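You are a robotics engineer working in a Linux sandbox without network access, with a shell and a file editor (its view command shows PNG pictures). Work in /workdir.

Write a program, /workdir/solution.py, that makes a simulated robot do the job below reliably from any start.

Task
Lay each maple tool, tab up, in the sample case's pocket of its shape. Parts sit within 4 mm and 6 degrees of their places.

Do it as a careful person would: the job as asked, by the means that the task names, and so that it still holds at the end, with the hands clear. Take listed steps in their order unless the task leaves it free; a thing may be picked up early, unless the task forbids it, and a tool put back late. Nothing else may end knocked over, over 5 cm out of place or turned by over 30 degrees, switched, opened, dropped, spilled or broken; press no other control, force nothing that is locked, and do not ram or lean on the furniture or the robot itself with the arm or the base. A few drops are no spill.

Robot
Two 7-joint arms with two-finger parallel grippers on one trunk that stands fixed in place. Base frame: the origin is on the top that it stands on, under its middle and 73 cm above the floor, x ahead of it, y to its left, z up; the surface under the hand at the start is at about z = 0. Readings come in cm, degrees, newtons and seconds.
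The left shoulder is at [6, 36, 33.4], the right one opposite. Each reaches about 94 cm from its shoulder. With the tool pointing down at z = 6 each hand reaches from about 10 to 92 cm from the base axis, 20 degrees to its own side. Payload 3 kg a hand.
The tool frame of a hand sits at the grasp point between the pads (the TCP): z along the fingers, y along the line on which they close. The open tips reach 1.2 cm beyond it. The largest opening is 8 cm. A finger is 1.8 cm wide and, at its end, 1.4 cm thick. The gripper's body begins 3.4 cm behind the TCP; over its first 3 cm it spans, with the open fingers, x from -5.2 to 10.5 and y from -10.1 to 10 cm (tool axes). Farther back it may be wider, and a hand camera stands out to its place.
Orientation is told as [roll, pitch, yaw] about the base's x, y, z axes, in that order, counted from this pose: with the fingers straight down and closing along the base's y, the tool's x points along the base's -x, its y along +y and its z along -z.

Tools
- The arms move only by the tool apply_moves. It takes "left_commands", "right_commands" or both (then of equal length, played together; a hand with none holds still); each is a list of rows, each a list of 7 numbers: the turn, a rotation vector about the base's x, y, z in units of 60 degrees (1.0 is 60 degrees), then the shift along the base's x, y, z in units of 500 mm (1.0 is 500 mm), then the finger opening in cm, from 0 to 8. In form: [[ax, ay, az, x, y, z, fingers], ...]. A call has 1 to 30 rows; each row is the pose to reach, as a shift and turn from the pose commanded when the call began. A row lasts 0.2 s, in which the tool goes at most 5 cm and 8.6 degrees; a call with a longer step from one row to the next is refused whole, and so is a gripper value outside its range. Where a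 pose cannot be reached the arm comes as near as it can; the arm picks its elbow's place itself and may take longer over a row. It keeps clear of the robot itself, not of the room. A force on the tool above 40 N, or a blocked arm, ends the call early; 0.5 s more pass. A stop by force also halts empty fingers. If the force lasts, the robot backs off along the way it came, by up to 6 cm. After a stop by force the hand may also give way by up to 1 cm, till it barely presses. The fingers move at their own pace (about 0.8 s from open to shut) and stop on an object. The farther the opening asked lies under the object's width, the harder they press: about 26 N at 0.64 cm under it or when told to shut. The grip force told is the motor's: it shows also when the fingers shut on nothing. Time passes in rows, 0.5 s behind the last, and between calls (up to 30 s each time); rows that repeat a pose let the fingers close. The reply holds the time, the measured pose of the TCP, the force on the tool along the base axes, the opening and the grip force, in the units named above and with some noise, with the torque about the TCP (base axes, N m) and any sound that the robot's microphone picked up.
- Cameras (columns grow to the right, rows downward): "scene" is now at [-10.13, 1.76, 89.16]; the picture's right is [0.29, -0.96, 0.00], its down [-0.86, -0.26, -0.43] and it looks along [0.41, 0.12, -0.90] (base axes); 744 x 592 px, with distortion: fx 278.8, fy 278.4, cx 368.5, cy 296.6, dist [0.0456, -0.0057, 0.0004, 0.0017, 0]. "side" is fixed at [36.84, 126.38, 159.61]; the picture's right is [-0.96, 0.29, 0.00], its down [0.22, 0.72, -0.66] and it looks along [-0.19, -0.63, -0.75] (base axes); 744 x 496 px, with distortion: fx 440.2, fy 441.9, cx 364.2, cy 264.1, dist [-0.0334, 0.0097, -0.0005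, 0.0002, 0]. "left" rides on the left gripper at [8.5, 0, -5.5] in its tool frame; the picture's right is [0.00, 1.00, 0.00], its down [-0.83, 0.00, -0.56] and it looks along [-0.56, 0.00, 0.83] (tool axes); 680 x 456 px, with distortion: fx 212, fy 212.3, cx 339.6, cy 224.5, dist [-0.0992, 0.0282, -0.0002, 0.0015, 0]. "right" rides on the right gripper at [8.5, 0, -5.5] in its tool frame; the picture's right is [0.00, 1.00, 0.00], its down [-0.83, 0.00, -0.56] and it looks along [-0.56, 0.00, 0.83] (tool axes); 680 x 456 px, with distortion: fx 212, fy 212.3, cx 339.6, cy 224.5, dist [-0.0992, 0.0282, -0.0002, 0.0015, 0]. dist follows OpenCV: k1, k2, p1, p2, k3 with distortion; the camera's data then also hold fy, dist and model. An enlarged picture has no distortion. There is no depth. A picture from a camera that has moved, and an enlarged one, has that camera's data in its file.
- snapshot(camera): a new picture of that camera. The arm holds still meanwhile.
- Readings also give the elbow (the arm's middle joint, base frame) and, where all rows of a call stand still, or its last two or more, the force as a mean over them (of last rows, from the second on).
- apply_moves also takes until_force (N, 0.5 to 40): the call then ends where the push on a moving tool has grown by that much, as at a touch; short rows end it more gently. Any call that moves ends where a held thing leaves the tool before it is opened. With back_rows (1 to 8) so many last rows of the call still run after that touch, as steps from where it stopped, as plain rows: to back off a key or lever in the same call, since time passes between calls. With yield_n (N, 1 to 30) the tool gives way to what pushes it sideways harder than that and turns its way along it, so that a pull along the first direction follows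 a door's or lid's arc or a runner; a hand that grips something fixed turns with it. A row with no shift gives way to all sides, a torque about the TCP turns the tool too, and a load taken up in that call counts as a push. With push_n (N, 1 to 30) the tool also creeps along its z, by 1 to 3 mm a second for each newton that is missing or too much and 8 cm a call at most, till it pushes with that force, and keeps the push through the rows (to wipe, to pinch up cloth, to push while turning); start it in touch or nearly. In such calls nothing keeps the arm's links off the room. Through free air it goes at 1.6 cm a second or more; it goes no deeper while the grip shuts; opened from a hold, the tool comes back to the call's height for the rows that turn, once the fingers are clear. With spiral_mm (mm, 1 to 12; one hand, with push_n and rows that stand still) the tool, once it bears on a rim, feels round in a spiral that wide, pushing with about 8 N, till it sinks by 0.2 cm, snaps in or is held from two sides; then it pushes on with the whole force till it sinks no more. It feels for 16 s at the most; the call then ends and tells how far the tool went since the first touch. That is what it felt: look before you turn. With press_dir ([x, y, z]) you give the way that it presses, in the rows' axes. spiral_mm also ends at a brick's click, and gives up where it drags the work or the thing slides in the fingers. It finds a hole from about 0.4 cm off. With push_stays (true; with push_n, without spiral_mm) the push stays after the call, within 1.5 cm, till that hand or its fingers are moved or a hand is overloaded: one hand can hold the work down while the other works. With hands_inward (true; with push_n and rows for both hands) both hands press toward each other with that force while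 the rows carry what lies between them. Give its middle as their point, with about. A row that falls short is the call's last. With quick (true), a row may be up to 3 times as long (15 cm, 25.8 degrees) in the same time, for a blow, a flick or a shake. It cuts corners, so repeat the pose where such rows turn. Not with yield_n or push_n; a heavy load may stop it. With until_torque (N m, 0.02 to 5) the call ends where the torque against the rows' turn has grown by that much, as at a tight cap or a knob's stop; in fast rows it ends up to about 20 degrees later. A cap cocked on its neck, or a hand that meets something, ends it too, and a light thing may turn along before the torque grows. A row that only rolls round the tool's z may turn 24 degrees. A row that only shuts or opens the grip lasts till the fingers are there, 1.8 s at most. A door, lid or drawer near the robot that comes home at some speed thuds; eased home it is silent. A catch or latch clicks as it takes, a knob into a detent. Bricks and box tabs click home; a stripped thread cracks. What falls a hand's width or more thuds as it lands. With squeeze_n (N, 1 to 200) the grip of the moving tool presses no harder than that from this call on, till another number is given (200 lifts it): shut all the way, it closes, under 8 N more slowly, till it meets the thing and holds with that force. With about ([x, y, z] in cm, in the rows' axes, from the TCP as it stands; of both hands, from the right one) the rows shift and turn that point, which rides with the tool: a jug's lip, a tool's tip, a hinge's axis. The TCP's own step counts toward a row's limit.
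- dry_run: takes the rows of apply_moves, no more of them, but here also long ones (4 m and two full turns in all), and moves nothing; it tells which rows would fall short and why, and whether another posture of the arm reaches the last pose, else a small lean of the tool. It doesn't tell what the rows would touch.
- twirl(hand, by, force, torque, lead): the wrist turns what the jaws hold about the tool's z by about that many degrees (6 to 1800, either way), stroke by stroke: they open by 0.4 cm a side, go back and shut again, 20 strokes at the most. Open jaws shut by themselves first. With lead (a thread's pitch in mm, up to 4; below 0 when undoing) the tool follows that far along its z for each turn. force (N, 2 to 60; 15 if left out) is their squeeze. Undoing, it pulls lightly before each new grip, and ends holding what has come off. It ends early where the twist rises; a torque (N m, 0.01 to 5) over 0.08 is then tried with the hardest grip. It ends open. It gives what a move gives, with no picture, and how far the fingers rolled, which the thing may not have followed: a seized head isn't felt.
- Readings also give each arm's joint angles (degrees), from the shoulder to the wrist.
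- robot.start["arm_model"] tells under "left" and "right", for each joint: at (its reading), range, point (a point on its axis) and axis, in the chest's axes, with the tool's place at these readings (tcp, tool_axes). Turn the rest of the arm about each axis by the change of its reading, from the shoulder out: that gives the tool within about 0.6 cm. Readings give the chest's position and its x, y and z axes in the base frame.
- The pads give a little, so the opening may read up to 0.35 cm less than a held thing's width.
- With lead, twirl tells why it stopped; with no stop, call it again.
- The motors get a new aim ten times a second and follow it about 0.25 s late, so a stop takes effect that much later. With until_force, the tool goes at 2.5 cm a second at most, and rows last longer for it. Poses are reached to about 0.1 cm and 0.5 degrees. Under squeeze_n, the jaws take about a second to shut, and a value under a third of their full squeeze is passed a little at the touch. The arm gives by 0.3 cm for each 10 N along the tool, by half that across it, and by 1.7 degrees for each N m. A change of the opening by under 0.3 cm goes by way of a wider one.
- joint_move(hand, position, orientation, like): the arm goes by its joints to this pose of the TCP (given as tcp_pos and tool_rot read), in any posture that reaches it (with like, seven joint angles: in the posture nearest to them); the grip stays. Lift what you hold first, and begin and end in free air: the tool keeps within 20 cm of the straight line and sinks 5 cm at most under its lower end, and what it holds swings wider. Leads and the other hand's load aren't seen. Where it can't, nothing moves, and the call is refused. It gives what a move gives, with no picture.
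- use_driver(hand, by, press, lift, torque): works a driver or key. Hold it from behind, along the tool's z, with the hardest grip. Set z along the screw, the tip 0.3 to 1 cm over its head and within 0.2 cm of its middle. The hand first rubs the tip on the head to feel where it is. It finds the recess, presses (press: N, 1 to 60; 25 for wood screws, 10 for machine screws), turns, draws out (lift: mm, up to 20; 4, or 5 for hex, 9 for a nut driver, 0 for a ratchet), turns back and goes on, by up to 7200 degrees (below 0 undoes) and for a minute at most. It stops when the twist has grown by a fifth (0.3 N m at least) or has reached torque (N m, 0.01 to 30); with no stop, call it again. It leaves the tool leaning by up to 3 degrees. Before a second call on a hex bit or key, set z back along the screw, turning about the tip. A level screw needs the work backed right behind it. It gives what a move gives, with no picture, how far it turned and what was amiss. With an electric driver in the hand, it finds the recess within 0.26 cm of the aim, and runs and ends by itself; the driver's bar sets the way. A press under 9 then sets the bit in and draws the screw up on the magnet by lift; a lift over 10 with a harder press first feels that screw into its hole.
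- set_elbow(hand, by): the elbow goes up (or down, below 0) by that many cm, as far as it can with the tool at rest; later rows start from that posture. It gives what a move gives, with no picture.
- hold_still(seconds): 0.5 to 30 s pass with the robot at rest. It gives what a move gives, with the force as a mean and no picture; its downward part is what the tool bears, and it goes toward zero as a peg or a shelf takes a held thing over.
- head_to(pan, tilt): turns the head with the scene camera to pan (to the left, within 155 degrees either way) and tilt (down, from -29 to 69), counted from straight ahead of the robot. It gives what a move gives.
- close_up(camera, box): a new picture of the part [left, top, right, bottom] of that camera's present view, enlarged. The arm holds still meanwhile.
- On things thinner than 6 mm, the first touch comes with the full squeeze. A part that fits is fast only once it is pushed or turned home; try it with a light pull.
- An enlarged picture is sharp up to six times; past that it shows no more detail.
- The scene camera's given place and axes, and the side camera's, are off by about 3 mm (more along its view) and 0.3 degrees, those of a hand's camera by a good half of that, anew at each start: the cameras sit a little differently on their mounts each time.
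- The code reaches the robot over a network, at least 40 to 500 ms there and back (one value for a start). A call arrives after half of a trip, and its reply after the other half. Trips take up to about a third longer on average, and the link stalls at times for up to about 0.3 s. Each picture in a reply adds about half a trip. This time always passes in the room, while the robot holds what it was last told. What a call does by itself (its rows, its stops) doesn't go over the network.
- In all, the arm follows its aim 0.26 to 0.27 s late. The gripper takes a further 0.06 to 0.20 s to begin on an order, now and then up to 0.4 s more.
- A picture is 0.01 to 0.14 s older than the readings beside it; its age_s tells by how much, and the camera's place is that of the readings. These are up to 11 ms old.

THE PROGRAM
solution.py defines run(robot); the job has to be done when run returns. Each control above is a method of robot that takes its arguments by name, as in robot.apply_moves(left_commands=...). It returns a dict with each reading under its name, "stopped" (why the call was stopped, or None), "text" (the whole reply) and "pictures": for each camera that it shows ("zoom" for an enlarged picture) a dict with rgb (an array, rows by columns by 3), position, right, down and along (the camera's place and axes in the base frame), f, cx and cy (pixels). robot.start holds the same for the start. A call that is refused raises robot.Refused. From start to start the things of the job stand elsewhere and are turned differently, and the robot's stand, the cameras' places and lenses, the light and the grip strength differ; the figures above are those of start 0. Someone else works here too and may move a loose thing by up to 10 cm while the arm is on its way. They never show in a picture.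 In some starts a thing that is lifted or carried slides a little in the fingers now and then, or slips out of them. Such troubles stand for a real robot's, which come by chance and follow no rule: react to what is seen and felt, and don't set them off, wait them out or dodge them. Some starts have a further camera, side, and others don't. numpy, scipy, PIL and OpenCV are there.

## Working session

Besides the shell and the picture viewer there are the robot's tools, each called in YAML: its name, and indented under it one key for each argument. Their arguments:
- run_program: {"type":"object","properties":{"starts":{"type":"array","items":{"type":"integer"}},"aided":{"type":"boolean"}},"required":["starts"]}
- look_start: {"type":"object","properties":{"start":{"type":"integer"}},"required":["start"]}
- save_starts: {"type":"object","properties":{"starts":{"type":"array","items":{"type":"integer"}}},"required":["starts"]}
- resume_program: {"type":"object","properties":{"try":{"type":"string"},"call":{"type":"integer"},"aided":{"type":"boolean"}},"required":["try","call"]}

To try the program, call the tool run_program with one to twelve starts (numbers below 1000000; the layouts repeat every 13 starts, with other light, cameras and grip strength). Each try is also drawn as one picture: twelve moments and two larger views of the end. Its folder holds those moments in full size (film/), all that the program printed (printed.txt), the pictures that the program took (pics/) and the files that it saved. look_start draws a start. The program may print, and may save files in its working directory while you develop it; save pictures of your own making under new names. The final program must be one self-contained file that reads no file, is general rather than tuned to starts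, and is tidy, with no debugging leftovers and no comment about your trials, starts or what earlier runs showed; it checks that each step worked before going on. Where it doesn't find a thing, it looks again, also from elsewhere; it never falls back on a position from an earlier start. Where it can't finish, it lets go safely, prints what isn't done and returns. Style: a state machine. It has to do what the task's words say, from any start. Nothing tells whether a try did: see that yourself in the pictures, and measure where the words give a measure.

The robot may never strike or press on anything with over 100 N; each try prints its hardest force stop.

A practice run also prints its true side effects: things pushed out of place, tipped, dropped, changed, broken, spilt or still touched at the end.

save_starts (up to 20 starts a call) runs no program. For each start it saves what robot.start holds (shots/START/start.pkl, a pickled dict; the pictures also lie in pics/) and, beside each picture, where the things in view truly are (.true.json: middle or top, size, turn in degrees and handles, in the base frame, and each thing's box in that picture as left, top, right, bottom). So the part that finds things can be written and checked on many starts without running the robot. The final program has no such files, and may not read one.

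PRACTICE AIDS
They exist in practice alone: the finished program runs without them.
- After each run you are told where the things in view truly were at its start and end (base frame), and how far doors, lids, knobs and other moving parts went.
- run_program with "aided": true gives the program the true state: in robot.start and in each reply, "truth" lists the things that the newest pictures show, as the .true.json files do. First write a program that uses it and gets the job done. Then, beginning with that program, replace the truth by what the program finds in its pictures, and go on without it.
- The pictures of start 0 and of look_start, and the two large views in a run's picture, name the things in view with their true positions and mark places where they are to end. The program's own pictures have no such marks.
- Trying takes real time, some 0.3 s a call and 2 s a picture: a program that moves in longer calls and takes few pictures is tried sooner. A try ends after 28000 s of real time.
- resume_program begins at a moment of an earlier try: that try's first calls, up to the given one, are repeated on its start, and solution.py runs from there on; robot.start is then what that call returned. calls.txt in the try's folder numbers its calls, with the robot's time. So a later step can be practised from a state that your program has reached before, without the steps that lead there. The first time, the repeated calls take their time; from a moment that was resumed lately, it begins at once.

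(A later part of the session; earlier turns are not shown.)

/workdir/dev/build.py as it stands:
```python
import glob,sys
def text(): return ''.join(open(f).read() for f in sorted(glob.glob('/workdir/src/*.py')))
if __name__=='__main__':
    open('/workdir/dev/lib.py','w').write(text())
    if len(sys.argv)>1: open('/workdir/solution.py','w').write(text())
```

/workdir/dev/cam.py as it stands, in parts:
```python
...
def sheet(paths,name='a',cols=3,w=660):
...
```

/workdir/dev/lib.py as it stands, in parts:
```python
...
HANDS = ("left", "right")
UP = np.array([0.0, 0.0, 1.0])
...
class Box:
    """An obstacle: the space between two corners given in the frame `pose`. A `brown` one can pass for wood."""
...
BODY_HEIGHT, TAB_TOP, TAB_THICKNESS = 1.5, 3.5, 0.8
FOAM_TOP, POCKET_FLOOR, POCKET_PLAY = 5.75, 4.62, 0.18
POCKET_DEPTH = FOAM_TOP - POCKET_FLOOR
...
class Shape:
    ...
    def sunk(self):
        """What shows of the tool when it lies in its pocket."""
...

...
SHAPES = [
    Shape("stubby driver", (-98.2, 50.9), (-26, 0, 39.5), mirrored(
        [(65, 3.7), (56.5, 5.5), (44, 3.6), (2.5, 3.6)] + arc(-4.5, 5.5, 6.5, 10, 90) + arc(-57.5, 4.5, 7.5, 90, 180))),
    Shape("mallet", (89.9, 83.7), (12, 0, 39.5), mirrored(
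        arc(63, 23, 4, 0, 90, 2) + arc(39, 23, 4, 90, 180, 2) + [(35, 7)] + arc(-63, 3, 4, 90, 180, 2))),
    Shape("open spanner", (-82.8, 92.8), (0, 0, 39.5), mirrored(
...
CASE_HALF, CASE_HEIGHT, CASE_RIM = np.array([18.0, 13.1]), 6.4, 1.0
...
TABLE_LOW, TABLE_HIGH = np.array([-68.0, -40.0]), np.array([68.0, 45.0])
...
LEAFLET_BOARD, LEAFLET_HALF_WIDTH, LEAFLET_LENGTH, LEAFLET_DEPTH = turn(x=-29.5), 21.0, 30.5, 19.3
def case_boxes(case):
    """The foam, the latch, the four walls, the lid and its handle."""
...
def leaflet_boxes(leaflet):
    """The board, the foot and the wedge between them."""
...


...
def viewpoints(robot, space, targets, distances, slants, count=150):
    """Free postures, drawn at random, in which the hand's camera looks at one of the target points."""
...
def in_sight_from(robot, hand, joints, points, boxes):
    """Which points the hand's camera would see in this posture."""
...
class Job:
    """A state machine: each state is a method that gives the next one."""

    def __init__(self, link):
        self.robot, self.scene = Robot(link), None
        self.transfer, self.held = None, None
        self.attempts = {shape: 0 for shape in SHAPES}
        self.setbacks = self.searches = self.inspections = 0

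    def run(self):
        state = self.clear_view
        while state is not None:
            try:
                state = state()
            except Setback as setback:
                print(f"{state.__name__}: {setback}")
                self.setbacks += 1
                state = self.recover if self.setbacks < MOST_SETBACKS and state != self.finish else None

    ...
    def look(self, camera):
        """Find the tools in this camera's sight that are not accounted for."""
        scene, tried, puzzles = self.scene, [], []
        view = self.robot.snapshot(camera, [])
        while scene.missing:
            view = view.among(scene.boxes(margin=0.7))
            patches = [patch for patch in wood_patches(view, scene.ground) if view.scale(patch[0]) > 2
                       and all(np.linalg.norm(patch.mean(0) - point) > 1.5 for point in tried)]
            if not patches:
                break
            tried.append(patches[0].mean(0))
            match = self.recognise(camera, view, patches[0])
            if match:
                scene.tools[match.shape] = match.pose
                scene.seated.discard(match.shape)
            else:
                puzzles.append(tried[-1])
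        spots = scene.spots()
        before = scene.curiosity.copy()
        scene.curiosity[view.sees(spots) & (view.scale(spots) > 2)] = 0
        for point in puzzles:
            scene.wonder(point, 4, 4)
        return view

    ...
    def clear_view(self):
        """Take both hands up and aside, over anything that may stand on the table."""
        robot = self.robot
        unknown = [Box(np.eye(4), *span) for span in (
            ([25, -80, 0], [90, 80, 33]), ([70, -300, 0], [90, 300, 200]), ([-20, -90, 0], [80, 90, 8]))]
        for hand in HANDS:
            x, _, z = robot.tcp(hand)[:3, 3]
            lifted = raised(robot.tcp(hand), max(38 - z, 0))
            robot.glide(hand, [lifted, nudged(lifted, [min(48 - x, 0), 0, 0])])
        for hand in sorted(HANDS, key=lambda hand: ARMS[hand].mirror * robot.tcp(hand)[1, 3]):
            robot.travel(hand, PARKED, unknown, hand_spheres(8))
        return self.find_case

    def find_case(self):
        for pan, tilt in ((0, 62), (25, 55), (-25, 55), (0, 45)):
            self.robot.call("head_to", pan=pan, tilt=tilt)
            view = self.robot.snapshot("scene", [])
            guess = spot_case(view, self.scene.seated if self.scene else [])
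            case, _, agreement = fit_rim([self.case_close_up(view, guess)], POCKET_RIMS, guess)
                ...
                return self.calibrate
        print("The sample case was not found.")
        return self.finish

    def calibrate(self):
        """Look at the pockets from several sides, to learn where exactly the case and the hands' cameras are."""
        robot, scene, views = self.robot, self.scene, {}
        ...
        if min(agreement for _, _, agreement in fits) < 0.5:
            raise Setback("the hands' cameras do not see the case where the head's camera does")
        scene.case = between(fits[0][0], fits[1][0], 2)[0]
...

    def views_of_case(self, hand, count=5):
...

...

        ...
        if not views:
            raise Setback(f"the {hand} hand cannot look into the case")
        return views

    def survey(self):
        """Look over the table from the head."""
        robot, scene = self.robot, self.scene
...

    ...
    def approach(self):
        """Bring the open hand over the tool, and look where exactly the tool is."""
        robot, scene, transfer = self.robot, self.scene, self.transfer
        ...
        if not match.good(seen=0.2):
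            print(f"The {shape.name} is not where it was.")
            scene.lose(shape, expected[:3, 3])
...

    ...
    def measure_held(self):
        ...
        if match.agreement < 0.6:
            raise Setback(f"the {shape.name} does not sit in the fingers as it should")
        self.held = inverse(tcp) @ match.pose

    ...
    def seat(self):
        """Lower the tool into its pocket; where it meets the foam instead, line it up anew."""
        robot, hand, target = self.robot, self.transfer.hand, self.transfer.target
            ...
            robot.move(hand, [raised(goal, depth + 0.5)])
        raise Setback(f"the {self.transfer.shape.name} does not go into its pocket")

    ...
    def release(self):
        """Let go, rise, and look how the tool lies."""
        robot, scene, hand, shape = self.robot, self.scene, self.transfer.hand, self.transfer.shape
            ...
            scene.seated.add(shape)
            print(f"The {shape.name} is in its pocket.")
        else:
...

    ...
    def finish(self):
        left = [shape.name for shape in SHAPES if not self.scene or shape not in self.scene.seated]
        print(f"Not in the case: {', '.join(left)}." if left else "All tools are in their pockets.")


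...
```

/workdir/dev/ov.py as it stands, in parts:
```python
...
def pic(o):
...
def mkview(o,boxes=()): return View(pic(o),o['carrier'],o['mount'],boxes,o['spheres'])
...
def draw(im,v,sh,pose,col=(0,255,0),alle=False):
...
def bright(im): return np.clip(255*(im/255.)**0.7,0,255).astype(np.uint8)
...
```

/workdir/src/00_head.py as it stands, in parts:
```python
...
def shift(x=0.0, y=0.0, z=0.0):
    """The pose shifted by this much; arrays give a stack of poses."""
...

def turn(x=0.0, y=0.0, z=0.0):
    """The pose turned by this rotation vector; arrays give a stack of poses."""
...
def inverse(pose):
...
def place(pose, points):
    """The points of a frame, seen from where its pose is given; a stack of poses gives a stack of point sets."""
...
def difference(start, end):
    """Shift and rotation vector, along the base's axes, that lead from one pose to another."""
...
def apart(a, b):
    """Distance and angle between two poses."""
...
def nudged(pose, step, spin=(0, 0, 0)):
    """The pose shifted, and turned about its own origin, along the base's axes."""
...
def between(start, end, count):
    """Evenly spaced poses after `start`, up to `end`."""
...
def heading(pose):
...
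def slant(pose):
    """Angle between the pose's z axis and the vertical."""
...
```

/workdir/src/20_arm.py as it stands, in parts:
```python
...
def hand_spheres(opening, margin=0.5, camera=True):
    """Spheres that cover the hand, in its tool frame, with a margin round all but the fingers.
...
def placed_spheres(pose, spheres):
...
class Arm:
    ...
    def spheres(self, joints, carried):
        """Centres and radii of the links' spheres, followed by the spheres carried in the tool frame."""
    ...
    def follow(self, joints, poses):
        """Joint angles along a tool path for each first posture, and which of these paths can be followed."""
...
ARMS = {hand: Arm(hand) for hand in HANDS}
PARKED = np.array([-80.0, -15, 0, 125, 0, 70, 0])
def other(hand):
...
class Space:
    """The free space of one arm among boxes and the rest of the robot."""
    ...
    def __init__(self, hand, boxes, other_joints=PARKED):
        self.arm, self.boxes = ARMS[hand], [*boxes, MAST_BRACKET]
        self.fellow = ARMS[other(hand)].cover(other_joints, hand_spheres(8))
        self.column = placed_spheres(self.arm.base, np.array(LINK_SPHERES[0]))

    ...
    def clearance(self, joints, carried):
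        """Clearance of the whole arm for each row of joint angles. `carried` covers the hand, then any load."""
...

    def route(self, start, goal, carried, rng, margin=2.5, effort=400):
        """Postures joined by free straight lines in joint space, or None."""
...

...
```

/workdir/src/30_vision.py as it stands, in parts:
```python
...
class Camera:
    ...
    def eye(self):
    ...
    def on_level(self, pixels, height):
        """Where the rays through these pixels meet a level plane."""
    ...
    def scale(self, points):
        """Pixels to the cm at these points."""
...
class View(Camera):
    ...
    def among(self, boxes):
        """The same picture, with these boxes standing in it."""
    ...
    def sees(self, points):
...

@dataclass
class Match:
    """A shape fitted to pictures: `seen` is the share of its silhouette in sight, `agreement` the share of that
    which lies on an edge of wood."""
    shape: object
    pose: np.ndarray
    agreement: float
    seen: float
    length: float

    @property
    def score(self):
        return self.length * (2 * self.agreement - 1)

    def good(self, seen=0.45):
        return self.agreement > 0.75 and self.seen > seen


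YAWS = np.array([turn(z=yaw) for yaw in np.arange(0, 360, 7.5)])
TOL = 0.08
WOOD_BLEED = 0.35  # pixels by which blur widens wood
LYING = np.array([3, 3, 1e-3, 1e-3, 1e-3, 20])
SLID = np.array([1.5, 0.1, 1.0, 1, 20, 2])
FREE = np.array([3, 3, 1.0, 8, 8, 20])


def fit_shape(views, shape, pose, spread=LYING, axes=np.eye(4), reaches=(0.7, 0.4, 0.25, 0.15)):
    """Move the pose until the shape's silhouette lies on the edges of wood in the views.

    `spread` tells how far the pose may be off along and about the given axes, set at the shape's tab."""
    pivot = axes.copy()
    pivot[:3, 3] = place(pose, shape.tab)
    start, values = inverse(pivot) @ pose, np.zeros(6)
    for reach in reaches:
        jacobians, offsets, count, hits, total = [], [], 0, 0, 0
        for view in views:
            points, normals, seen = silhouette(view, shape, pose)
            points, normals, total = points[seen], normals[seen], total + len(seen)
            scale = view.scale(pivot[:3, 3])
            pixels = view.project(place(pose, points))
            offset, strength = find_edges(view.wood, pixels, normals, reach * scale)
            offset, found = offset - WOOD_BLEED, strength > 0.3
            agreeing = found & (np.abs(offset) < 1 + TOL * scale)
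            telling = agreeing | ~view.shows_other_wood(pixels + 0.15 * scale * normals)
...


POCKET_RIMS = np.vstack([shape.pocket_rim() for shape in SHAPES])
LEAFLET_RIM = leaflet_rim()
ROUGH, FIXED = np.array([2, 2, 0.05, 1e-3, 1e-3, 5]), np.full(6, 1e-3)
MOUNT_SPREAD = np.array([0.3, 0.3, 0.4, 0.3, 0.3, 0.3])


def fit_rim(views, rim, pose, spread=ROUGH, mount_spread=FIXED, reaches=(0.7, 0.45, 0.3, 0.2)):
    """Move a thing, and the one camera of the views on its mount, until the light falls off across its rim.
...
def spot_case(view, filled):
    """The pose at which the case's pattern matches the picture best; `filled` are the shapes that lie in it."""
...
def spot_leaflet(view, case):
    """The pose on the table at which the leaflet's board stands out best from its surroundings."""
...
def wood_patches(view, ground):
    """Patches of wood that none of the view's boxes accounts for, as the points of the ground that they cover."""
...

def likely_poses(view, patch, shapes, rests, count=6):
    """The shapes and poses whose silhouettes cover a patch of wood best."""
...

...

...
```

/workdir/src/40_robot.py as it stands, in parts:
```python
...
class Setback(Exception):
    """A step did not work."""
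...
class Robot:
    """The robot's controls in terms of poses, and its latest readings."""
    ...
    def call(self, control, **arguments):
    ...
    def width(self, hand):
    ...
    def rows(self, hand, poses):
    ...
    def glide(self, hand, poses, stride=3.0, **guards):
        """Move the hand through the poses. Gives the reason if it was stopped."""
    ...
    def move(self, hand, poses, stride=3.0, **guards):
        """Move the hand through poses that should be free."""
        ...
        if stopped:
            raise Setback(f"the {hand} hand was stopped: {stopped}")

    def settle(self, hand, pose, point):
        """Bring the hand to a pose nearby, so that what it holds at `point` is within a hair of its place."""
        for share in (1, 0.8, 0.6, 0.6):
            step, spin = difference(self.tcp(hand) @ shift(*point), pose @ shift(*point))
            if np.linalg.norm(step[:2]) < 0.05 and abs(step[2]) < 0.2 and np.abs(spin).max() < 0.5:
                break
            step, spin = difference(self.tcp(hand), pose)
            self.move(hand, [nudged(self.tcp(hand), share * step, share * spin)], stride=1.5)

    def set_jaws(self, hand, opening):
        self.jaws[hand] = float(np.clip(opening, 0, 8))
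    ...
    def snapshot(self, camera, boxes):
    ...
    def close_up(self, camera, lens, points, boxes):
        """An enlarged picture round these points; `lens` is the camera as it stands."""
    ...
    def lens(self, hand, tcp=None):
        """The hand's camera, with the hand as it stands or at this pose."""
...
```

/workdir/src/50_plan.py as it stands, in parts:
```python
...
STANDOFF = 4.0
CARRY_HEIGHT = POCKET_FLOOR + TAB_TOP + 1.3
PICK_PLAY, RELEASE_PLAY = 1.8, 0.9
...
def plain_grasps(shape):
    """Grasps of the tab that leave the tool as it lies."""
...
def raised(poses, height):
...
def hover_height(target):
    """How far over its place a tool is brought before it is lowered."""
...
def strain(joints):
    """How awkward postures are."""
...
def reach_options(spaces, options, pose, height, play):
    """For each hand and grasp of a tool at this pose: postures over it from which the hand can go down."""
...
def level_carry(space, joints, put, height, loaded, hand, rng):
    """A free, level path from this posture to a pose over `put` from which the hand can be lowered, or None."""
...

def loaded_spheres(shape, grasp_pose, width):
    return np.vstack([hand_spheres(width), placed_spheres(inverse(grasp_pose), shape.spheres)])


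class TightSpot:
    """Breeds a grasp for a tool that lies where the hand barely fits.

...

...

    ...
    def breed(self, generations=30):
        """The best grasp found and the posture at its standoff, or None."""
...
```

```bash
cd /workdir; cp -r src /tmp/src_v1; python - <<'E'
def sub(p,a,b):
    s=open(p).read();assert s.count(a)==1,(p,a,s.count(a));open(p,'w').write(s.replace(a,b))
p='src/30_vision.py'
sub(p,'TOL = 0.08\n','');sub(p,'1 + TOL * scale','1 + 0.08 * scale')
sub(p,'''    def good(self, seen=0.45):
        return self.agreement > 0.75 and self.seen > seen
''','''    def good(self, seen, agreement=0.75):
        return self.agreement > agreement and self.seen > seen
''')
p='src/20_arm.py'
sub(p,'''hand_spheres(8))
        self.column''','''hand_spheres(8)) + [0, 0, 0, 1.2]
        self.column''')
sub(p,'''    def route(self, start''','''    def room_along(self, joints, poses, carried):
        """The arm's clearance at each pose of a tool path that begins in this posture; below zero if out of reach."""
        trails, good = self.arm.follow(joints, poses)
        return self.clearance(trails[0, 1:], carried) if good[0] else np.full(len(poses), -self.HORIZON)

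    def route(self, start''')
p='src/40_robot.py'
sub(p,'''            raise Setback(f"the {hand} hand was stopped: {stopped}")

''','''            raise Setback(f"the {hand} hand was stopped: {stopped}")
        distance, angle = apart(self.tcp(hand), poses[-1])
        if distance > 0.5 or angle > 3:
            raise Setback(f"the {hand} hand fell short by {distance:.1f} cm and {angle:.0f} degrees")

    def rehearse(self, hand, poses):
        """Make sure that the robot itself finds these poses in reach."""
        verdict = self.call("dry_run", **self.rows(hand, poses))["text"]
        if "fall short" in verdict:
            raise Setback(verdict)

''')
p='src/50_plan.py'
s=open(p).read()
s=s[:s.index('@dataclass\nclass Transfer')]+'''@dataclass
class Transfer:
    """How a tool gets to a target. `posture` has the hand at the grasp's standoff, each of `ends` has it over the
    target, and `path` is a level way between them if there is one."""
    hand: str
    shape: Shape
    grasp: Grasp
    posture: np.ndarray
    target: np.ndarray
    ends: list
    path: np.ndarray = None

    @property
    def to_pocket(self):
        return self.target[2, 3] > 1

    @property
    def load(self):
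        return np.vstack([hand_spheres(self.grasp.width), placed_spheres(inverse(self.grasp.pose), self.shape.spheres)])

    def find_path(self, space, joints, rng):
        """Look for a level way from this posture. Tells whether there is one."""
        self.path = level_carry(space, joints, self.target @ self.grasp.pose, hover_height(self.target), self.load,
                                hand_spheres(self.grasp.width + RELEASE_PLAY), rng)
        return self.path is not None


class Planner:
    """Finds out how one tool gets into its pocket, unlike the transfers that have `failed`."""

    def __init__(self, scene, shape, failed, rng):
        self.scene, self.shape, self.failed, self.rng = scene, shape, failed, rng
        self.spaces = {hand: Space(hand, scene.boxes(without=shape)) for hand in HANDS}
        self.plain = plain_grasps(shape)
        self.seats = [(seat, self.puts(self.plain, seat)) for seat in scene.seats(shape)]

    def picks(self, grasps, pose):
        return reach_options(self.spaces, grasps, pose, STANDOFF, PICK_PLAY)

    def puts(self, grasps, target):
        return reach_options(self.spaces, grasps, target, hover_height(target), RELEASE_PLAY)

    def cost(self, option):
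        likeness = sum(np.exp(-(apart(option.grasp.pose, failed.grasp.pose)[1] / 25) ** 2)
                       for failed in self.failed if failed.hand == option.hand)
        return option.grasp.cost + strain(option.posture) + strain(option.ends[0]) + 4 * likeness

    def transfer(self, picks, targets, level, patience=8):
        """The cheapest transfer that has a hand and a grasp in common at both ends, and a way between them."""
        options = [Transfer(hand, self.shape, grasp, posture, target, puts[hand, grasp])
                   for target, puts in targets for (hand, grasp), postures in picks.items() if (hand, grasp) in puts
                   for posture in postures[:2]]
        for option in sorted(options, key=self.cost)[:patience if level else 2]:
            space = self.spaces[option.hand]
            if (option.find_path(space, option.posture, self.rng) if level
                    else space.route(option.posture, option.ends[0], option.load, self.rng)):
                return option
        return None

    def open_spots(self, near, count=24):
        """Poses on the table, drawn at random, at which the tool would lie well clear of everything."""
        scene, rng = self.scene, self.rng
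        spots = place(scene.case, rng.uniform([*TABLE_LOW + 12, 0], [TABLE_HIGH[0] - 12, 12, 0], (400, 3)))
        room = np.min([box.distance(spots + UP) for box in scene.boxes(without=self.shape)], 0) - self.shape.radius
        reach = np.min([np.linalg.norm(spots - arm.base[:3, 3], axis=1) for arm in ARMS.values()], 0)
        merit = np.minimum(room, 5) - np.maximum(26 - reach, 0) - np.maximum(18 - np.linalg.norm(spots, axis=1), 0)
        merit -= np.linalg.norm(spots - near[:3, 3], axis=1) / 25
        order = np.argsort(-merit + rng.uniform(0, 3, len(spots)))
        return [shift(*spots[index, :2]) @ turn(z=rng.uniform(0, 360)) for index in order[room[order] > 1.5][:count]]

    def to_table(self, picks, spots, level):
        """A transfer to one of the spots, from which the tool can go on to its pocket."""
        grasps = list({grasp: None for _, grasp in picks})
        onward = list({grasp: None for _, puts in self.seats for _, grasp in puts})
        for spot in spots:
            first = self.transfer(picks, [(spot, self.puts(grasps, spot))], level, patience=3)
            if first and self.transfer(self.picks(onward, spot), self.seats, True, patience=3):
                return first
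        return None

    def way_from(self, picks, pose):
        """A transfer with one of these picks: level if that can be, and to the pocket rather than to the table."""
        grasps = list({grasp: None for _, grasp in picks})
        seats = [(seat, self.puts(grasps, seat)) for seat, _ in self.seats]
        for level in (True, False):
            found = self.transfer(picks, seats, level) or self.to_table(picks, self.open_spots(pose), level)
            if found:
                return found
        return None

    def plan(self):
        """The next transfer of the tool, or None."""
        pose = self.scene.tools[self.shape]
        picks = self.picks(self.plain, pose)
        found = picks and self.way_from(picks, pose)
        if not found:
            bred = {hand: TightSpot(space, self.shape, pose, self.rng).breed() for hand, space in self.spaces.items()}
            picks = {(hand, result[0]): [result[1]] for hand, result in bred.items() if result}
            found = picks and self.way_from(picks, pose)
        return found or None

    def way_back(self, transfer, joints):
        """A transfer that takes the tool from the hand, in this posture, to the table; or None."""
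        picks, here = {(transfer.hand, transfer.grasp): [joints]}, ARMS[transfer.hand].tcp(joints)
        return self.to_table(picks, self.open_spots(here), True) or self.to_table(picks, self.open_spots(here), False)
'''
a=s.index('def loaded_spheres');b=s.index('class TightSpot');s=s[:a]+s[b:]
open(p,'w').write(s)
E
cat > src/55_scene.py <<'E'


# ---------------------------------------------------------------- what is known of the table

class Scene:
    """The case, the leaflet, the tools that have been found, and the places that are worth a look."""

    def __init__(self):
        self.case = self.leaflet = None
        self.tools, self.seated, self.puzzles = {}, set(), []
        (left, front), (right, back) = TABLE_LOW + 1, TABLE_HIGH
        self.cells = np.mgrid[left:right:2, front:back:2, 0:1].reshape(3, -1).T
        self.cells[(np.abs(self.cells[:, :2]) < CASE_HALF).all(1), 2] = FOAM_TOP
        self.curiosity = np.ones(len(self.cells))

    @property
    def missing(self):
        return [shape for shape in SHAPES if shape not in self.tools]

    def put_case(self, case):
        for shape in self.seated:
            self.tools[shape] = case @ inverse(self.case) @ self.tools[shape]
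        self.case = case

    def seats(self, shape):
        return [self.case @ seat for seat in shape.seats]

    def furniture(self):
        wall = Box(self.case, [-300, TABLE_HIGH[1], 0], [300, TABLE_HIGH[1] + 30, 200])
        return case_boxes(self.case) + [wall] + (leaflet_boxes(self.leaflet) if self.leaflet is not None else [])

    def boxes(self, without=None, margin=0.1):
        return self.furniture() + [box for shape, pose in self.tools.items() if shape is not without
                                   for box in shape.boxes(pose, margin)]

    def litter(self, ceiling):
        """Boxes over the table and the foam, where a tool may lie unknown, but no higher than the ceiling."""
        return [Box(self.case, [*TABLE_LOW, -5], [*TABLE_HIGH, min(TAB_TOP, ceiling)]),
                Box(self.case, [*-CASE_HALF, -5], [*CASE_HALF, min(FOAM_TOP + TAB_TOP + 1.5, ceiling)])]

    def over_case(self, points):
        return (np.abs(place(inverse(self.case), points)[..., :2]) < CASE_HALF - CASE_RIM).all(-1)

    def ground(self, view, pixels):
        """Where the rays through these pixels meet the foam or the table; not a number if they miss both."""
        foam, table = view.on_level(pixels, FOAM_TOP), view.on_level(pixels, 0)
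        local = place(inverse(self.case), table)[:, :2]
        table[((local < TABLE_LOW - 3) | (local > TABLE_HIGH + 3)).any(1)] = np.nan
        return np.where(self.over_case(foam)[:, None], foam, table)

    def spots(self):
        return place(self.case, self.cells) + 0.5 * UP

    def note(self, shape, pose, seated=False):
        self.tools[shape] = pose
        (self.seated.add if seated else self.seated.discard)(shape)
        if not self.missing:
            self.curiosity[:], self.puzzles = 0, []

    def lose(self, shape, point):
        """Forget where a tool is; it is likely to be near this point."""
        self.tools.pop(shape, None)
        self.seated.discard(shape)
        distances = np.linalg.norm((self.spots() - point)[:, :2], axis=1)
        self.curiosity = np.maximum(self.curiosity, (distances < 18) + 2 * (distances < 9))
E
cat > src/58_observer.py <<'E'


# ---------------------------------------------------------------- looking for things

def block(middle, half):
    """The corners of a block."""
    return middle + np.array(list(itertools.product((-1, 1), repeat=3))) * half


class Observer:
    """Looks with the cameras and keeps the scene up to date."""

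    def __init__(self, robot, scene):
        self.robot, self.scene = robot, scene

    def case_close_up(self, lens, case, boxes=()):
        return self.robot.close_up("scene", lens, place(case, block(FOAM_TOP * UP, (20, 15, 0))), boxes)

    def tool_close_up(self, hand, shape, pose):
        points = place(pose, shape.corners)
        frame = block((points.min(0) + points.max(0)) / 2, np.ptp(points, axis=0) / 2 + 0.4)
        return self.robot.close_up(hand, self.robot.lens(hand), frame, self.scene.boxes(without=shape))

    def spot_close_up(self, camera, lens, point):
        return self.robot.close_up(camera, lens, block(point + 1.5 * UP, (9, 9, 1.5)), self.scene.boxes(margin=0.4))

    def locate_case(self, view):
        """Look for the case in a view from the head. Tells whether it was found."""
        guess = spot_case(view, self.scene.seated)
        case, _, agreement = fit_rim([self.case_close_up(view, guess)], POCKET_RIMS, guess)
        if agreement > CASE_AGREEMENT:
            self.scene.put_case(case)
        return agreement > CASE_AGREEMENT

    def locate_leaflet(self, view):
        guess = spot_leaflet(view, self.scene.case)
        frame = place(guess @ LEAFLET_BOARD, block(15 * UP, (25, 0, 19)))
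        close = self.robot.close_up("scene", view, frame, case_boxes(self.scene.case))
        pose, _, agreement = fit_rim([close], LEAFLET_RIM, guess, ROUGH * [3, 3, 0.1, 1, 1, 3],
                                     reaches=(2.5, 1.5, 0.8, 0.4))
        if agreement > 0.3:
            self.scene.leaflet = pose

    def confirm_seated(self, views, shape):
        """Note the tool as seated if the views show it down in its pocket. Tells whether they do."""
        seat = self.scene.seats(shape)[0]
        match = fit_shape([view.among(self.scene.boxes(without=shape)) for view in views], shape.sunk(), seat)
        distance, angle = apart(match.pose, seat)
        seated = match.good(seen=0.25, agreement=0.65) and distance < 0.33 and angle < 4
        if seated:
            self.scene.note(shape, seat, seated=True)
        return seated

    def patch_near(self, view, point):
        return next((patch for patch in wood_patches(view, self.scene.ground)
                     if np.linalg.norm(patch - point, axis=1).min() < 3), None)

    def identify(self, views, patch):
        """Note the tool that a patch of wood in the last view belongs to. Tells whether it could be made out.

        One view will do for a tool that lies flat on the table; any other pose takes more."""
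        scene, middle = self.scene, patch.mean(0)
        if scene.over_case(middle) and any(self.confirm_seated(views, shape) for shape in scene.missing
                                           if np.linalg.norm(scene.seats(shape)[0][:3, 3] - middle) < 8):
            return True
        if len(views) > 1:
            guesses = likely_poses(views[-1], patch, scene.missing, count=12)
            matches = [fit_shape(views, shape, pose, FREE, reaches=WIDE_REACHES) for shape, pose in guesses]
        else:
            guesses = [] if scene.over_case(middle) else likely_poses(views[0], patch, SHAPES, count=6)
            matches = [fit_shape(views, shape, pose) for shape, pose in guesses]
        best = max(matches, key=lambda match: match.score, default=None)
        if best is None or not best.good(seen=0.55):
            return False
        flat = slant(best.pose) < 4 and abs(best.pose[2, 3]) < 0.35
        scene.note(best.shape, shift(*best.pose[:2, 3]) @ turn(z=heading(best.pose)) if flat else best.pose)
        return True

    def look(self, camera):
        """Find the tools in this camera's sight that are not accounted for."""
        scene, tried = self.scene, []
        view = self.robot.snapshot(camera, [])
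        while len(tried) < 3 * len(SHAPES):
            view = view.among(scene.boxes(margin=0.7))
            points = [patch.mean(0) for patch in wood_patches(view, scene.ground) if view.scale(patch[0]) > 2]
            points = [point for point in points if all(np.linalg.norm(point - old) > 1.5 for old in tried)]
            if not points:
                break
            tried.append(points[0])
            close = self.spot_close_up(camera, view, points[0])
            patch = self.patch_near(close, points[0])
            if patch is not None and not self.identify([close], patch) and scene.missing:
                scene.puzzles = [old for old in scene.puzzles if np.linalg.norm(old - points[0]) > 5] + points[:1]
        spots = scene.spots()
        scene.curiosity[view.sees(spots) & (view.scale(spots) > 2)] = 0

    def viewpoint(self, hands, points, weights, distances, slants, earlier=()):
        """The hand and posture that show most of the weighted points, unlike the earlier views; or None."""
        robot, boxes, options = self.robot, self.scene.boxes(), []
        targets = points[robot.rng.choice(len(points), 100, p=weights / weights.sum())]
        for hand in hands:
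            for joints, effort in zip(*viewpoints(robot, Space(hand, boxes), targets, distances, slants)):
                camera = robot.lens(hand, ARMS[hand].tcp(joints)).pose
                novelty = min([2, *(np.hypot(*np.divide(apart(camera, view.pose), (12, 60))) for view in earlier)])
                worth = weights[in_sight_from(robot, hand, joints, points, boxes)].sum() * novelty
                options.append((worth / (8 + effort), hand, joints))
        worth, hand, joints = max(options, key=lambda option: option[0], default=(0, None, None))
        return (hand, joints) if worth > 0 else None
E
cat > src/60_job.py <<'E'


# ---------------------------------------------------------------- the job

TOUCH, BUMP = 3.0, 6.0
MOST_ATTEMPTS, MOST_LOOKS, MOST_SETBACKS = 10, 30, 50


class Job:
    """A state machine: each state is a method that gives the next one."""

    def __init__(self, link):
        self.robot, self.scene = Robot(link), Scene()
        self.observer = Observer(self.robot, self.scene)
        self.calibrated = False
        self.transfer = None
        self.held = None  # the tool's pose in the hand
        self.failed = {shape: [] for shape in SHAPES}
        self.attempts = {shape: 0 for shape in SHAPES}
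        self.setbacks = self.looks = self.inspections = 0

    def run(self):
        state = self.clear_view
        while state is not None:
            try:
                state = state()
            except Setback as setback:
                print(f"{state.__name__}: {setback}")
                self.setbacks += 1
                state = self.recover if self.setbacks < MOST_SETBACKS + 5 else self.report

    # ---- helpers

    def travel(self, hand, joints, carried=None):
        """Take an arm to a posture, with the other one out of its way and well over whatever lies about."""
        robot = self.robot
        if joints is not PARKED:
            self.park(other(hand))
        carried = hand_spheres(robot.jaws[hand]) if carried is None else carried
        centres, radii = ARMS[hand].spheres([robot.joints(hand), joints], carried)
        lowest = (centres[..., 2] - radii)[:, -len(carried):].min()
        robot.travel(hand, joints, self.scene.boxes() + self.scene.litter(lowest - 0.5), carried)

    def park(self, *hands):
        for hand in hands:
            if apart(self.robot.tcp(hand), ARMS[hand].tcp(PARKED))[0] > 3:
                self.travel(hand, PARKED)

    def visit(self, hands, points, distances, slants, earlier=(), weights=None):
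        """Take one of the hands to where its camera sees these points. Gives that hand, or None."""
        weights = np.ones(len(points)) if weights is None else weights
        for _ in range(3):
            found = weights.any() and self.observer.viewpoint(hands, points, weights, distances, slants, earlier)
            if found:
                self.travel(*found)
                return found[0]
        return None

    def lose(self, shape, point):
        self.scene.lose(shape, point)
        self.looks = 0

    def planner(self, shape):
        return Planner(self.scene, shape, self.failed[shape], self.robot.rng)

    def gripping(self):
        return self.held is not None and self.robot.width(self.transfer.hand) > 0.35

    def measure_held(self, on_the_ground=False):
        """Look how the tool sits in the fingers: drawn into line by them, or slid between them."""
        robot, hand, shape = self.robot, self.transfer.hand, self.transfer.shape
        tcp = robot.tcp(hand)
        view = self.observer.tool_close_up(hand, shape, tcp @ self.held)
        match = fit_shape([view], shape, tcp @ self.held)
        if not on_the_ground:
            slid = fit_shape([view], shape, tcp @ self.held, SLID, tcp, WIDE_REACHES)
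            match = slid if slid.agreement > match.agreement + 0.1 else match
        if match.good(seen=0.1, agreement=0.6):
            self.held = inverse(tcp) @ match.pose
        elif self.transfer.to_pocket and not on_the_ground:
            raise Setback(f"the {shape.name} does not sit in the fingers as it should")

    def lower(self, goal):
        """Lower the held tool to a pose, or until it touches. Gives the height of its underside."""
        hand = self.transfer.hand
        self.robot.glide(hand, [raised(goal, -0.4) @ inverse(self.held)], stride=0.2, until_force=TOUCH)
        if not self.gripping():
            raise Setback(f"the {self.transfer.shape.name} has left the fingers")
        return (self.robot.tcp(hand) @ self.held)[2, 3]

    # ---- states: getting to know the table

    def clear_view(self):
        """Take both hands up and aside, over anything that may stand on the table."""
        robot = self.robot
        unknown = [Box(np.eye(4), *span) for span in (
            ([25, -80, 0], [90, 80, 33]), ([70, -300, 0], [90, 300, 200]), ([-20, -90, 0], [80, 90, 8]))]
        for hand in HANDS:
            x, _, z = robot.tcp(hand)[:3, 3]
            lifted = raised(robot.tcp(hand), max(38 - z, 0))
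            robot.glide(hand, [lifted, nudged(lifted, [min(48 - x, 0), 0, 0])])
        for hand in sorted(HANDS, key=lambda hand: ARMS[hand].mirror * robot.tcp(hand)[1, 3]):
            robot.travel(hand, PARKED, unknown, hand_spheres(robot.jaws[hand]))
        return self.find_case

    def find_case(self):
        self.calibrated = False
        for pan, tilt in ((0, 62), (25, 55), (-25, 55), (0, 45)):
            self.robot.call("head_to", pan=pan, tilt=tilt)
            view = self.robot.snapshot("scene", [])
            if self.observer.locate_case(view):
                self.observer.locate_leaflet(view)
                return self.calibrate
        print("The sample case was not found.")
        return self.report

    def calibrate(self):
        """Look at the pockets from several sides, to learn where exactly the case and the hands' cameras are."""
        robot, scene, views = self.robot, self.scene, {hand: [] for hand in HANDS}
        points = place(scene.case, POCKET_RIMS[::25, :3]) + 0.1 * UP
        for hand in HANDS:
            while len(views[hand]) < 4 and self.visit([hand], points, (13, 24), (0, 40), views[hand]):
                views[hand].append(robot.snapshot(hand, scene.furniture()))
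            if not views[hand]:
                raise Setback(f"the {hand} hand cannot look into the case")
        on_table, spread = shift(z=-scene.case[2, 3]) @ scene.case, ROUGH * [1, 1, 0.1, 1, 1, 1]
        fits = [fit_rim(views[hand], POCKET_RIMS, on_table, spread, 2 * MOUNT_SPREAD, WIDE_REACHES) for hand in HANDS]
        if min(agreement for _, _, agreement in fits) < CASE_AGREEMENT:
            raise Setback("the hands' cameras do not see the case where the head's camera does")
        scene.put_case(between(fits[0][0], fits[1][0], 2)[0])
        for hand in HANDS:
            robot.mounts[hand] = fit_rim(views[hand], POCKET_RIMS, scene.case, FIXED, 2 * MOUNT_SPREAD, WIDE_REACHES)[1]
        self.park(*HANDS)
        close = self.observer.case_close_up(robot.snapshot("scene", []), scene.case)
        robot.mounts["scene"] = fit_rim([close], POCKET_RIMS, scene.case, FIXED, 4 * MOUNT_SPREAD, WIDE_REACHES)[1]
        self.calibrated = True
        return self.survey

    def survey(self):
        """Look over the table from the head."""
        scene = self.scene
        self.park(*HANDS)
        view = self.robot.snapshot("scene", [])
        case, _, agreement = fit_rim([self.observer.case_close_up(view, scene.case)], POCKET_RIMS, scene.case)
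        if agreement < CASE_AGREEMENT or apart(case, scene.case)[0] > 0.3:
            raise Setback("the case has moved")
        self.observer.locate_leaflet(view)
        self.observer.look("scene")
        return self.choose

    def search(self):
        """Look with a hand where a missing tool may be."""
        scene = self.scene
        spots = scene.spots()
        weights = scene.curiosity * np.all([box.distance(spots) > 0.2 for box in scene.boxes()], 0)
        hand = self.visit(HANDS, spots[weights > 0], (18, 38), (0, 50), weights=weights[weights > 0])
        if hand is None:
            scene.curiosity[:] = 1
            return self.survey
        self.observer.look(hand)
        return self.choose

    def examine(self):
        """Look from several sides at wood that could not be made out."""
        observer, point, views = self.observer, self.scene.puzzles.pop(), []
        points = block(point + 2 * UP, (3, 3, 1))
        for _ in range(4):
            hand = self.visit(HANDS, points, (14, 28), (10, 55), views)
            if hand is None:
                break
            views.append(observer.spot_close_up(hand, self.robot.lens(hand), point))
            patch = observer.patch_near(views[-1], point)
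            if patch is None or observer.identify(views, patch):
                break
        return self.choose

    # ---- states: moving a tool

    def choose(self):
        """Find what is missing, then take the next tool for which there is a way."""
        scene, self.transfer = self.scene, None
        if self.setbacks >= MOST_SETBACKS:
            return self.retire
        if scene.missing and self.looks < MOST_LOOKS:
            self.looks += 1
            return self.examine if scene.puzzles else self.search
        for shape in SHAPES:
            if shape in scene.tools and shape not in scene.seated and self.attempts[shape] < MOST_ATTEMPTS:
                self.transfer = self.planner(shape).plan()
                if self.transfer:
                    self.attempts[shape] += 1
                    return self.approach
        return self.inspect

    def approach(self):
        """Bring the open hand over the tool, and look where exactly the tool is."""
        scene, transfer = self.scene, self.transfer
        hand, shape, expected = transfer.hand, transfer.shape, scene.tools[transfer.shape]
        self.robot.set_jaws(hand, transfer.grasp.opening)
        self.travel(hand, transfer.posture)
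        match = fit_shape([self.observer.tool_close_up(hand, shape, expected)], shape, expected)
        distance, angle = apart(match.pose, expected)
        if not match.good(seen=0.2, agreement=0.65) or distance > 1.2:
            print(f"The {shape.name} is not where it was.")
            self.lose(shape, expected[:3, 3])
            self.observer.look(hand)
            return self.choose
        scene.note(shape, match.pose)
        return self.grasp if distance < 0.6 and angle < 6 else self.choose

    def grasp(self):
        robot, scene, transfer = self.robot, self.scene, self.transfer
        hand, shape, grasp = transfer.hand, transfer.shape, transfer.grasp
        standoff, entry = scene.tools[shape] @ [grasp.standoff, grasp.entry]
        onward = [] if transfer.path is None else [*transfer.path[1::2], transfer.target @ grasp.pose]
        robot.rehearse(hand, [standoff, entry, standoff, *onward])
        robot.move(hand, between(standoff, entry, 5)[1:2])
        bumped = robot.glide(hand, [entry], stride=0.5, until_force=BUMP) or apart(robot.tcp(hand), entry)[0] > 0.4
        if not bumped:
            robot.set_jaws(hand, 0)
        if bumped or abs(robot.width(hand) - grasp.width) > 0.35 + 0.1 * grasp.width:
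            robot.set_jaws(hand, grasp.opening)
            robot.move(hand, [standoff], stride=1.2)
            self.lose(shape, entry[:3, 3])
            raise Setback(f"the fingers did not get hold of the {shape.name}")
        self.held = inverse(grasp.pose) @ inverse(robot.tcp(hand)) @ entry
        del scene.tools[shape]
        self.measure_held(on_the_ground=True)
        robot.move(hand, [standoff], stride=1.2)
        return self.carry

    def carry(self):
        """Take the tool over its target: level if that can be, else by the joints."""
        robot, transfer = self.robot, self.transfer
        hand, space = transfer.hand, robot.space(transfer.hand, self.scene.boxes())
        for _ in range(12):
            joints, path = robot.joints(hand), transfer.path
            if path is None or space.room_along(joints, path, transfer.load).min() < -0.4:
                if not any(transfer.find_path(space, joints, robot.rng) for _ in range(3)):
                    break
            robot.move(hand, transfer.path[:18])
            transfer.path = transfer.path[18:]
            if not len(transfer.path):
                return self.seat if transfer.to_pocket else self.set_down
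        self.travel(hand, transfer.ends[0], transfer.load)
        return self.seat if transfer.to_pocket else self.set_down

    def seat(self):
        """Lower the tool into its pocket; where it meets the foam instead, line it up anew."""
        robot, hand, seat = self.robot, self.transfer.hand, self.transfer.target
        self.measure_held()
        robot.move(hand, [raised(seat, POCKET_DEPTH + 0.7) @ inverse(self.held)], stride=0.7, until_force=BUMP)
        for offset in ((0, 0), (0, 0), (0, 0), (0.15, 0), (-0.15, 0), (0, 0.15), (0, -0.15)):
            self.measure_held()
            goal = seat @ shift(*offset)
            robot.settle(hand, raised(goal, POCKET_DEPTH + 0.4) @ inverse(self.held), self.held[:3, 3])
            height = self.lower(goal)
            if height < POCKET_FLOOR + 0.4:
                return self.release
            if height > FOAM_TOP:
                self.held = inverse(robot.tcp(hand)) @ shift(z=FOAM_TOP - height) @ robot.tcp(hand) @ self.held
            robot.move(hand, [raised(goal, POCKET_DEPTH + 0.5) @ inverse(self.held)])
        raise Setback(f"the {self.transfer.shape.name} does not go into its pocket")

    def set_down(self):
        self.lower(self.transfer.target)
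        return self.release

    def release(self):
        """Let go, rise, and look how the tool lies."""
        robot, scene, transfer = self.robot, self.scene, self.transfer
        hand, shape, target, self.held = transfer.hand, transfer.shape, transfer.target, None
        robot.set_jaws(hand, transfer.grasp.width + RELEASE_PLAY)
        scene.tools[shape] = target
        robot.move(hand, [raised(robot.tcp(hand), hover_height(target))], stride=1.2)
        view = self.observer.tool_close_up(hand, shape, target)
        if transfer.to_pocket:
            if self.observer.confirm_seated([view], shape):
                print(f"The {shape.name} is in its pocket.")
                return self.choose
        else:
            match = fit_shape([view], shape, target)
            if match.good(seen=0.2):
                scene.note(shape, match.pose)
                return self.choose
        self.lose(shape, target[:3, 3])
        scene.puzzles.append(target[:3, 3])
        return self.choose

    # ---- states: after a setback

    def recover(self):
        if self.transfer is None:
            return self.clear_view if self.setbacks < MOST_SETBACKS else self.retire
        self.failed[self.transfer.shape].append(self.transfer)
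        return self.take_back if self.gripping() and self.transfer.to_pocket else self.let_go

    def take_back(self):
        """Return the tool to the table, to take it anew from there."""
        robot, transfer = self.robot, self.transfer
        hand, transfer.target = transfer.hand, np.eye(4)
        pose = robot.tcp(hand) @ self.held
        if self.scene.over_case(pose[:3, 3]):
            robot.move(hand, [raised(robot.tcp(hand), max(CARRY_HEIGHT - pose[2, 3], 0))], stride=1.2)
        back = self.planner(transfer.shape).way_back(transfer, robot.joints(hand))
        self.transfer = back or transfer
        return self.carry if back else self.let_go

    def let_go(self):
        """Put down what the hand may still hold right where it is, free the hand and look round."""
        robot, hand, shape = self.robot, self.transfer.hand, self.transfer.shape
        if self.gripping():
            pose = robot.tcp(hand) @ self.held
            robot.glide(hand, [raised(robot.tcp(hand), -pose[2, 3] - 0.4)], stride=0.4, until_force=TOUCH)
        if robot.jaws[hand] == 0:
            robot.set_jaws(hand, self.transfer.grasp.width + PICK_PLAY)
            self.lose(shape, robot.tcp(hand)[:3, 3])
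        self.transfer = self.held = None
        rise = [robot.tcp(hand), raised(robot.tcp(hand), STANDOFF)]
        room = robot.space(hand, self.scene.boxes()).room_along(robot.joints(hand), rise, hand_spheres(robot.jaws[hand]))
        if room[1] > min(room[0], 0):
            robot.glide(hand, rise[1:], stride=1.2, until_force=BUMP)
        self.observer.look(hand)
        return self.survey

    # ---- states: ending

    def inspect(self):
        """See that every tool still lies in its pocket, and go back for any that does not."""
        scene, observer = self.scene, self.observer
        self.park(*HANDS)
        self.inspections += 1
        view = observer.case_close_up(self.robot.snapshot("scene", []), scene.case)
        for shape in [shape for shape in SHAPES if shape in scene.seated]:
            if not observer.confirm_seated([view], shape):
                scene.puzzles.append(scene.tools[shape][:3, 3])
                self.lose(shape, scene.puzzles[-1])
        done = len(scene.seated) == len(SHAPES)
        return self.report if done or self.inspections > 3 else self.choose

    def retire(self):
        self.park(*HANDS)
        return self.report

    def report(self):
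        left = [shape.name for shape in SHAPES if shape not in self.scene.seated]
        print(f"Not in the case: {', '.join(left)}." if left else "All tools are in their pockets.")


def run(robot):
    Job(robot).run()
E
python - <<'E'
def sub(p,a,b):
    s=open(p).read();assert s.count(a)==1,(p,a,s.count(a));open(p,'w').write(s.replace(a,b))
p='/workdir/src/30_vision.py'
sub(p,'FREE = np.array([3, 3, 1.0, 8, 8, 20])','FREE = np.array([3, 3, 3, 20, 20, 20])\nWIDE_REACHES = (1.2, 0.9, 0.7, 0.45, 0.3, 0.2, 0.15)')
sub(p,'MOUNT_SPREAD = np.array([0.3, 0.3, 0.4, 0.3, 0.3, 0.3])','MOUNT_SPREAD = np.array([0.3, 0.3, 0.4, 0.3, 0.3, 0.3])\nCASE_AGREEMENT = 0.35')
sub(p,'def likely_poses(view, patch, shapes, rests, count=6):','def likely_poses(view, patch, shapes, count, rests=lambda shape: [np.eye(4)]):')
E
python dev/build.py; cd dev; export OMP_NUM_THREADS=1 OPENBLAS_NUM_THREADS=1
cat > t3.py <<'E'
from ov import *
def err(a,b): d,r=difference(b,a);return np.r_[d,r]
class R: pass
for run in ['012_start0','012_start2']:
    O=load(run)
    for i,o in enumerate(O):
        if o['tag'] in('survey','inspect') and o['hand']=='scene' and 'dist' not in o['pic'] and 'dist' in O[i-1]['pic']:
            v=mkview(o);n=sum(t['centre'][2]>5 for k,t in o['truth'].items() if k.startswith('maple'))
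            c,_,g=fit_rim([v],POCKET_RIMS,o['case']);g2=fit_rim([v],POCKET_RIMS,shift(2,3)@o['case'])[2];g3=fit_rim([v],POCKET_RIMS,shift(0,1.5)@o['case'])[2]
            print(run,i,n,'agree',round(g,2),err(c,o['case']),'wrong',round(g2,2),round(g3,2))
    sc=Scene();sc.case=o['case'];sc.leaflet=o['leaflet'];sc.tools={sh:sc.seats(sh)[0] for sh in SHAPES}
    print(spot_case(mkview(O[-2]),SHAPES)[:2,3])
    for sh in SHAPES:
        m=fit_shape([v.among(sc.boxes(without=sh))],sh.sunk(),sc.tools[sh]);print(f'{sh.name:14s} {m.agreement:.2f} {m.seen:.2f}',err(m.pose,sc.tools[sh])[[0,1,5]])
    im=bright(pic(o)['rgb']).copy()
    for sh in SHAPES: draw(im,v.among(sc.boxes(without=sh)),sh.sunk(),sc.tools[sh])
    if run.endswith('0'): ims=[bright(pic(o)['rgb']),im]
sheet(ims,cols=2,w=900)
E
python t3.py
```

```text
012_start0 14 0 agree 0.97 [ 0.12 -0.54 -0.09 -0.    0.    0.1 ] wrong 0.11 0.5
012_start0 814 13 agree 0.78 [-0.05  0.    0.02 -0.   -0.   -0.01] wrong 0.15 0.36
[32.6 20. ]
stubby driver  0.91 0.87 [-0.11 -0.13  1.2 ]
mallet         0.86 1.00 [-0.19 -0.12 -0.14]
open spanner   0.87 1.00 [-0.17 -0.02  0.43]
ring spanner   0.65 1.00 [-0.11  0.09  0.76]
pliers         0.91 1.00 [-0.15  0.05  0.06]
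tape measure   0.77 1.00 [-0.11 -0.19 -1.46]
magnifier      0.60 0.98 [-0.07  0.05  1.05]
plumb bob      0.87 0.83 [-0.04  0.04  0.88]
clamp          0.79 0.92 [-0.16 -0.07  0.26]
dusting brush  0.95 0.96 [-0.16 -0.08  0.37]
pocket level   1.00 0.74 [-0.03  0.1  -0.04]
angle key      0.59 0.85 [-0.18 -0.23  0.86]
try square     0.64 0.91 [-0.19 -0.1  -0.09]
012_start2 14 0 agree 1.0 [ 0.69 -0.45  0.05  0.   -0.   -0.09] wrong 0.09 0.51
012_start2 469 13 agree 0.8 [-0.03 -0.    0.02 -0.   -0.   -0.01] wrong 0.12 0.36
[32.6 20. ]
stubby driver  0.97 1.00 [-0.12 -0.11  0.57]
mallet         0.75 1.00 [-0.17 -0.17  0.06]
open spanner   0.73 1.00 [-0.12 -0.04  0.73]
ring spanner   0.60 1.00 [-0.12  0.01  0.68]
pliers         0.95 1.00 [-0.1  -0.04  0.5 ]
tape measure   0.77 1.00 [-0.1  -0.17 -2.19]
magnifier      0.56 0.99 [-0.09  0.    1.74]
plumb bob      0.73 0.83 [0.01 0.05 1.14]
clamp          0.84 0.90 [-0.14 -0.02  0.98]
dusting brush  0.88 0.91 [-0.15 -0.12  0.2 ]
pocket level   0.99 0.48 [ 0.02  0.1  -0.02]
angle key      0.73 1.00 [-0.07 -0.16  1.77]
try square     0.64 0.91 [-0.17 -0.05 -0.02]
```

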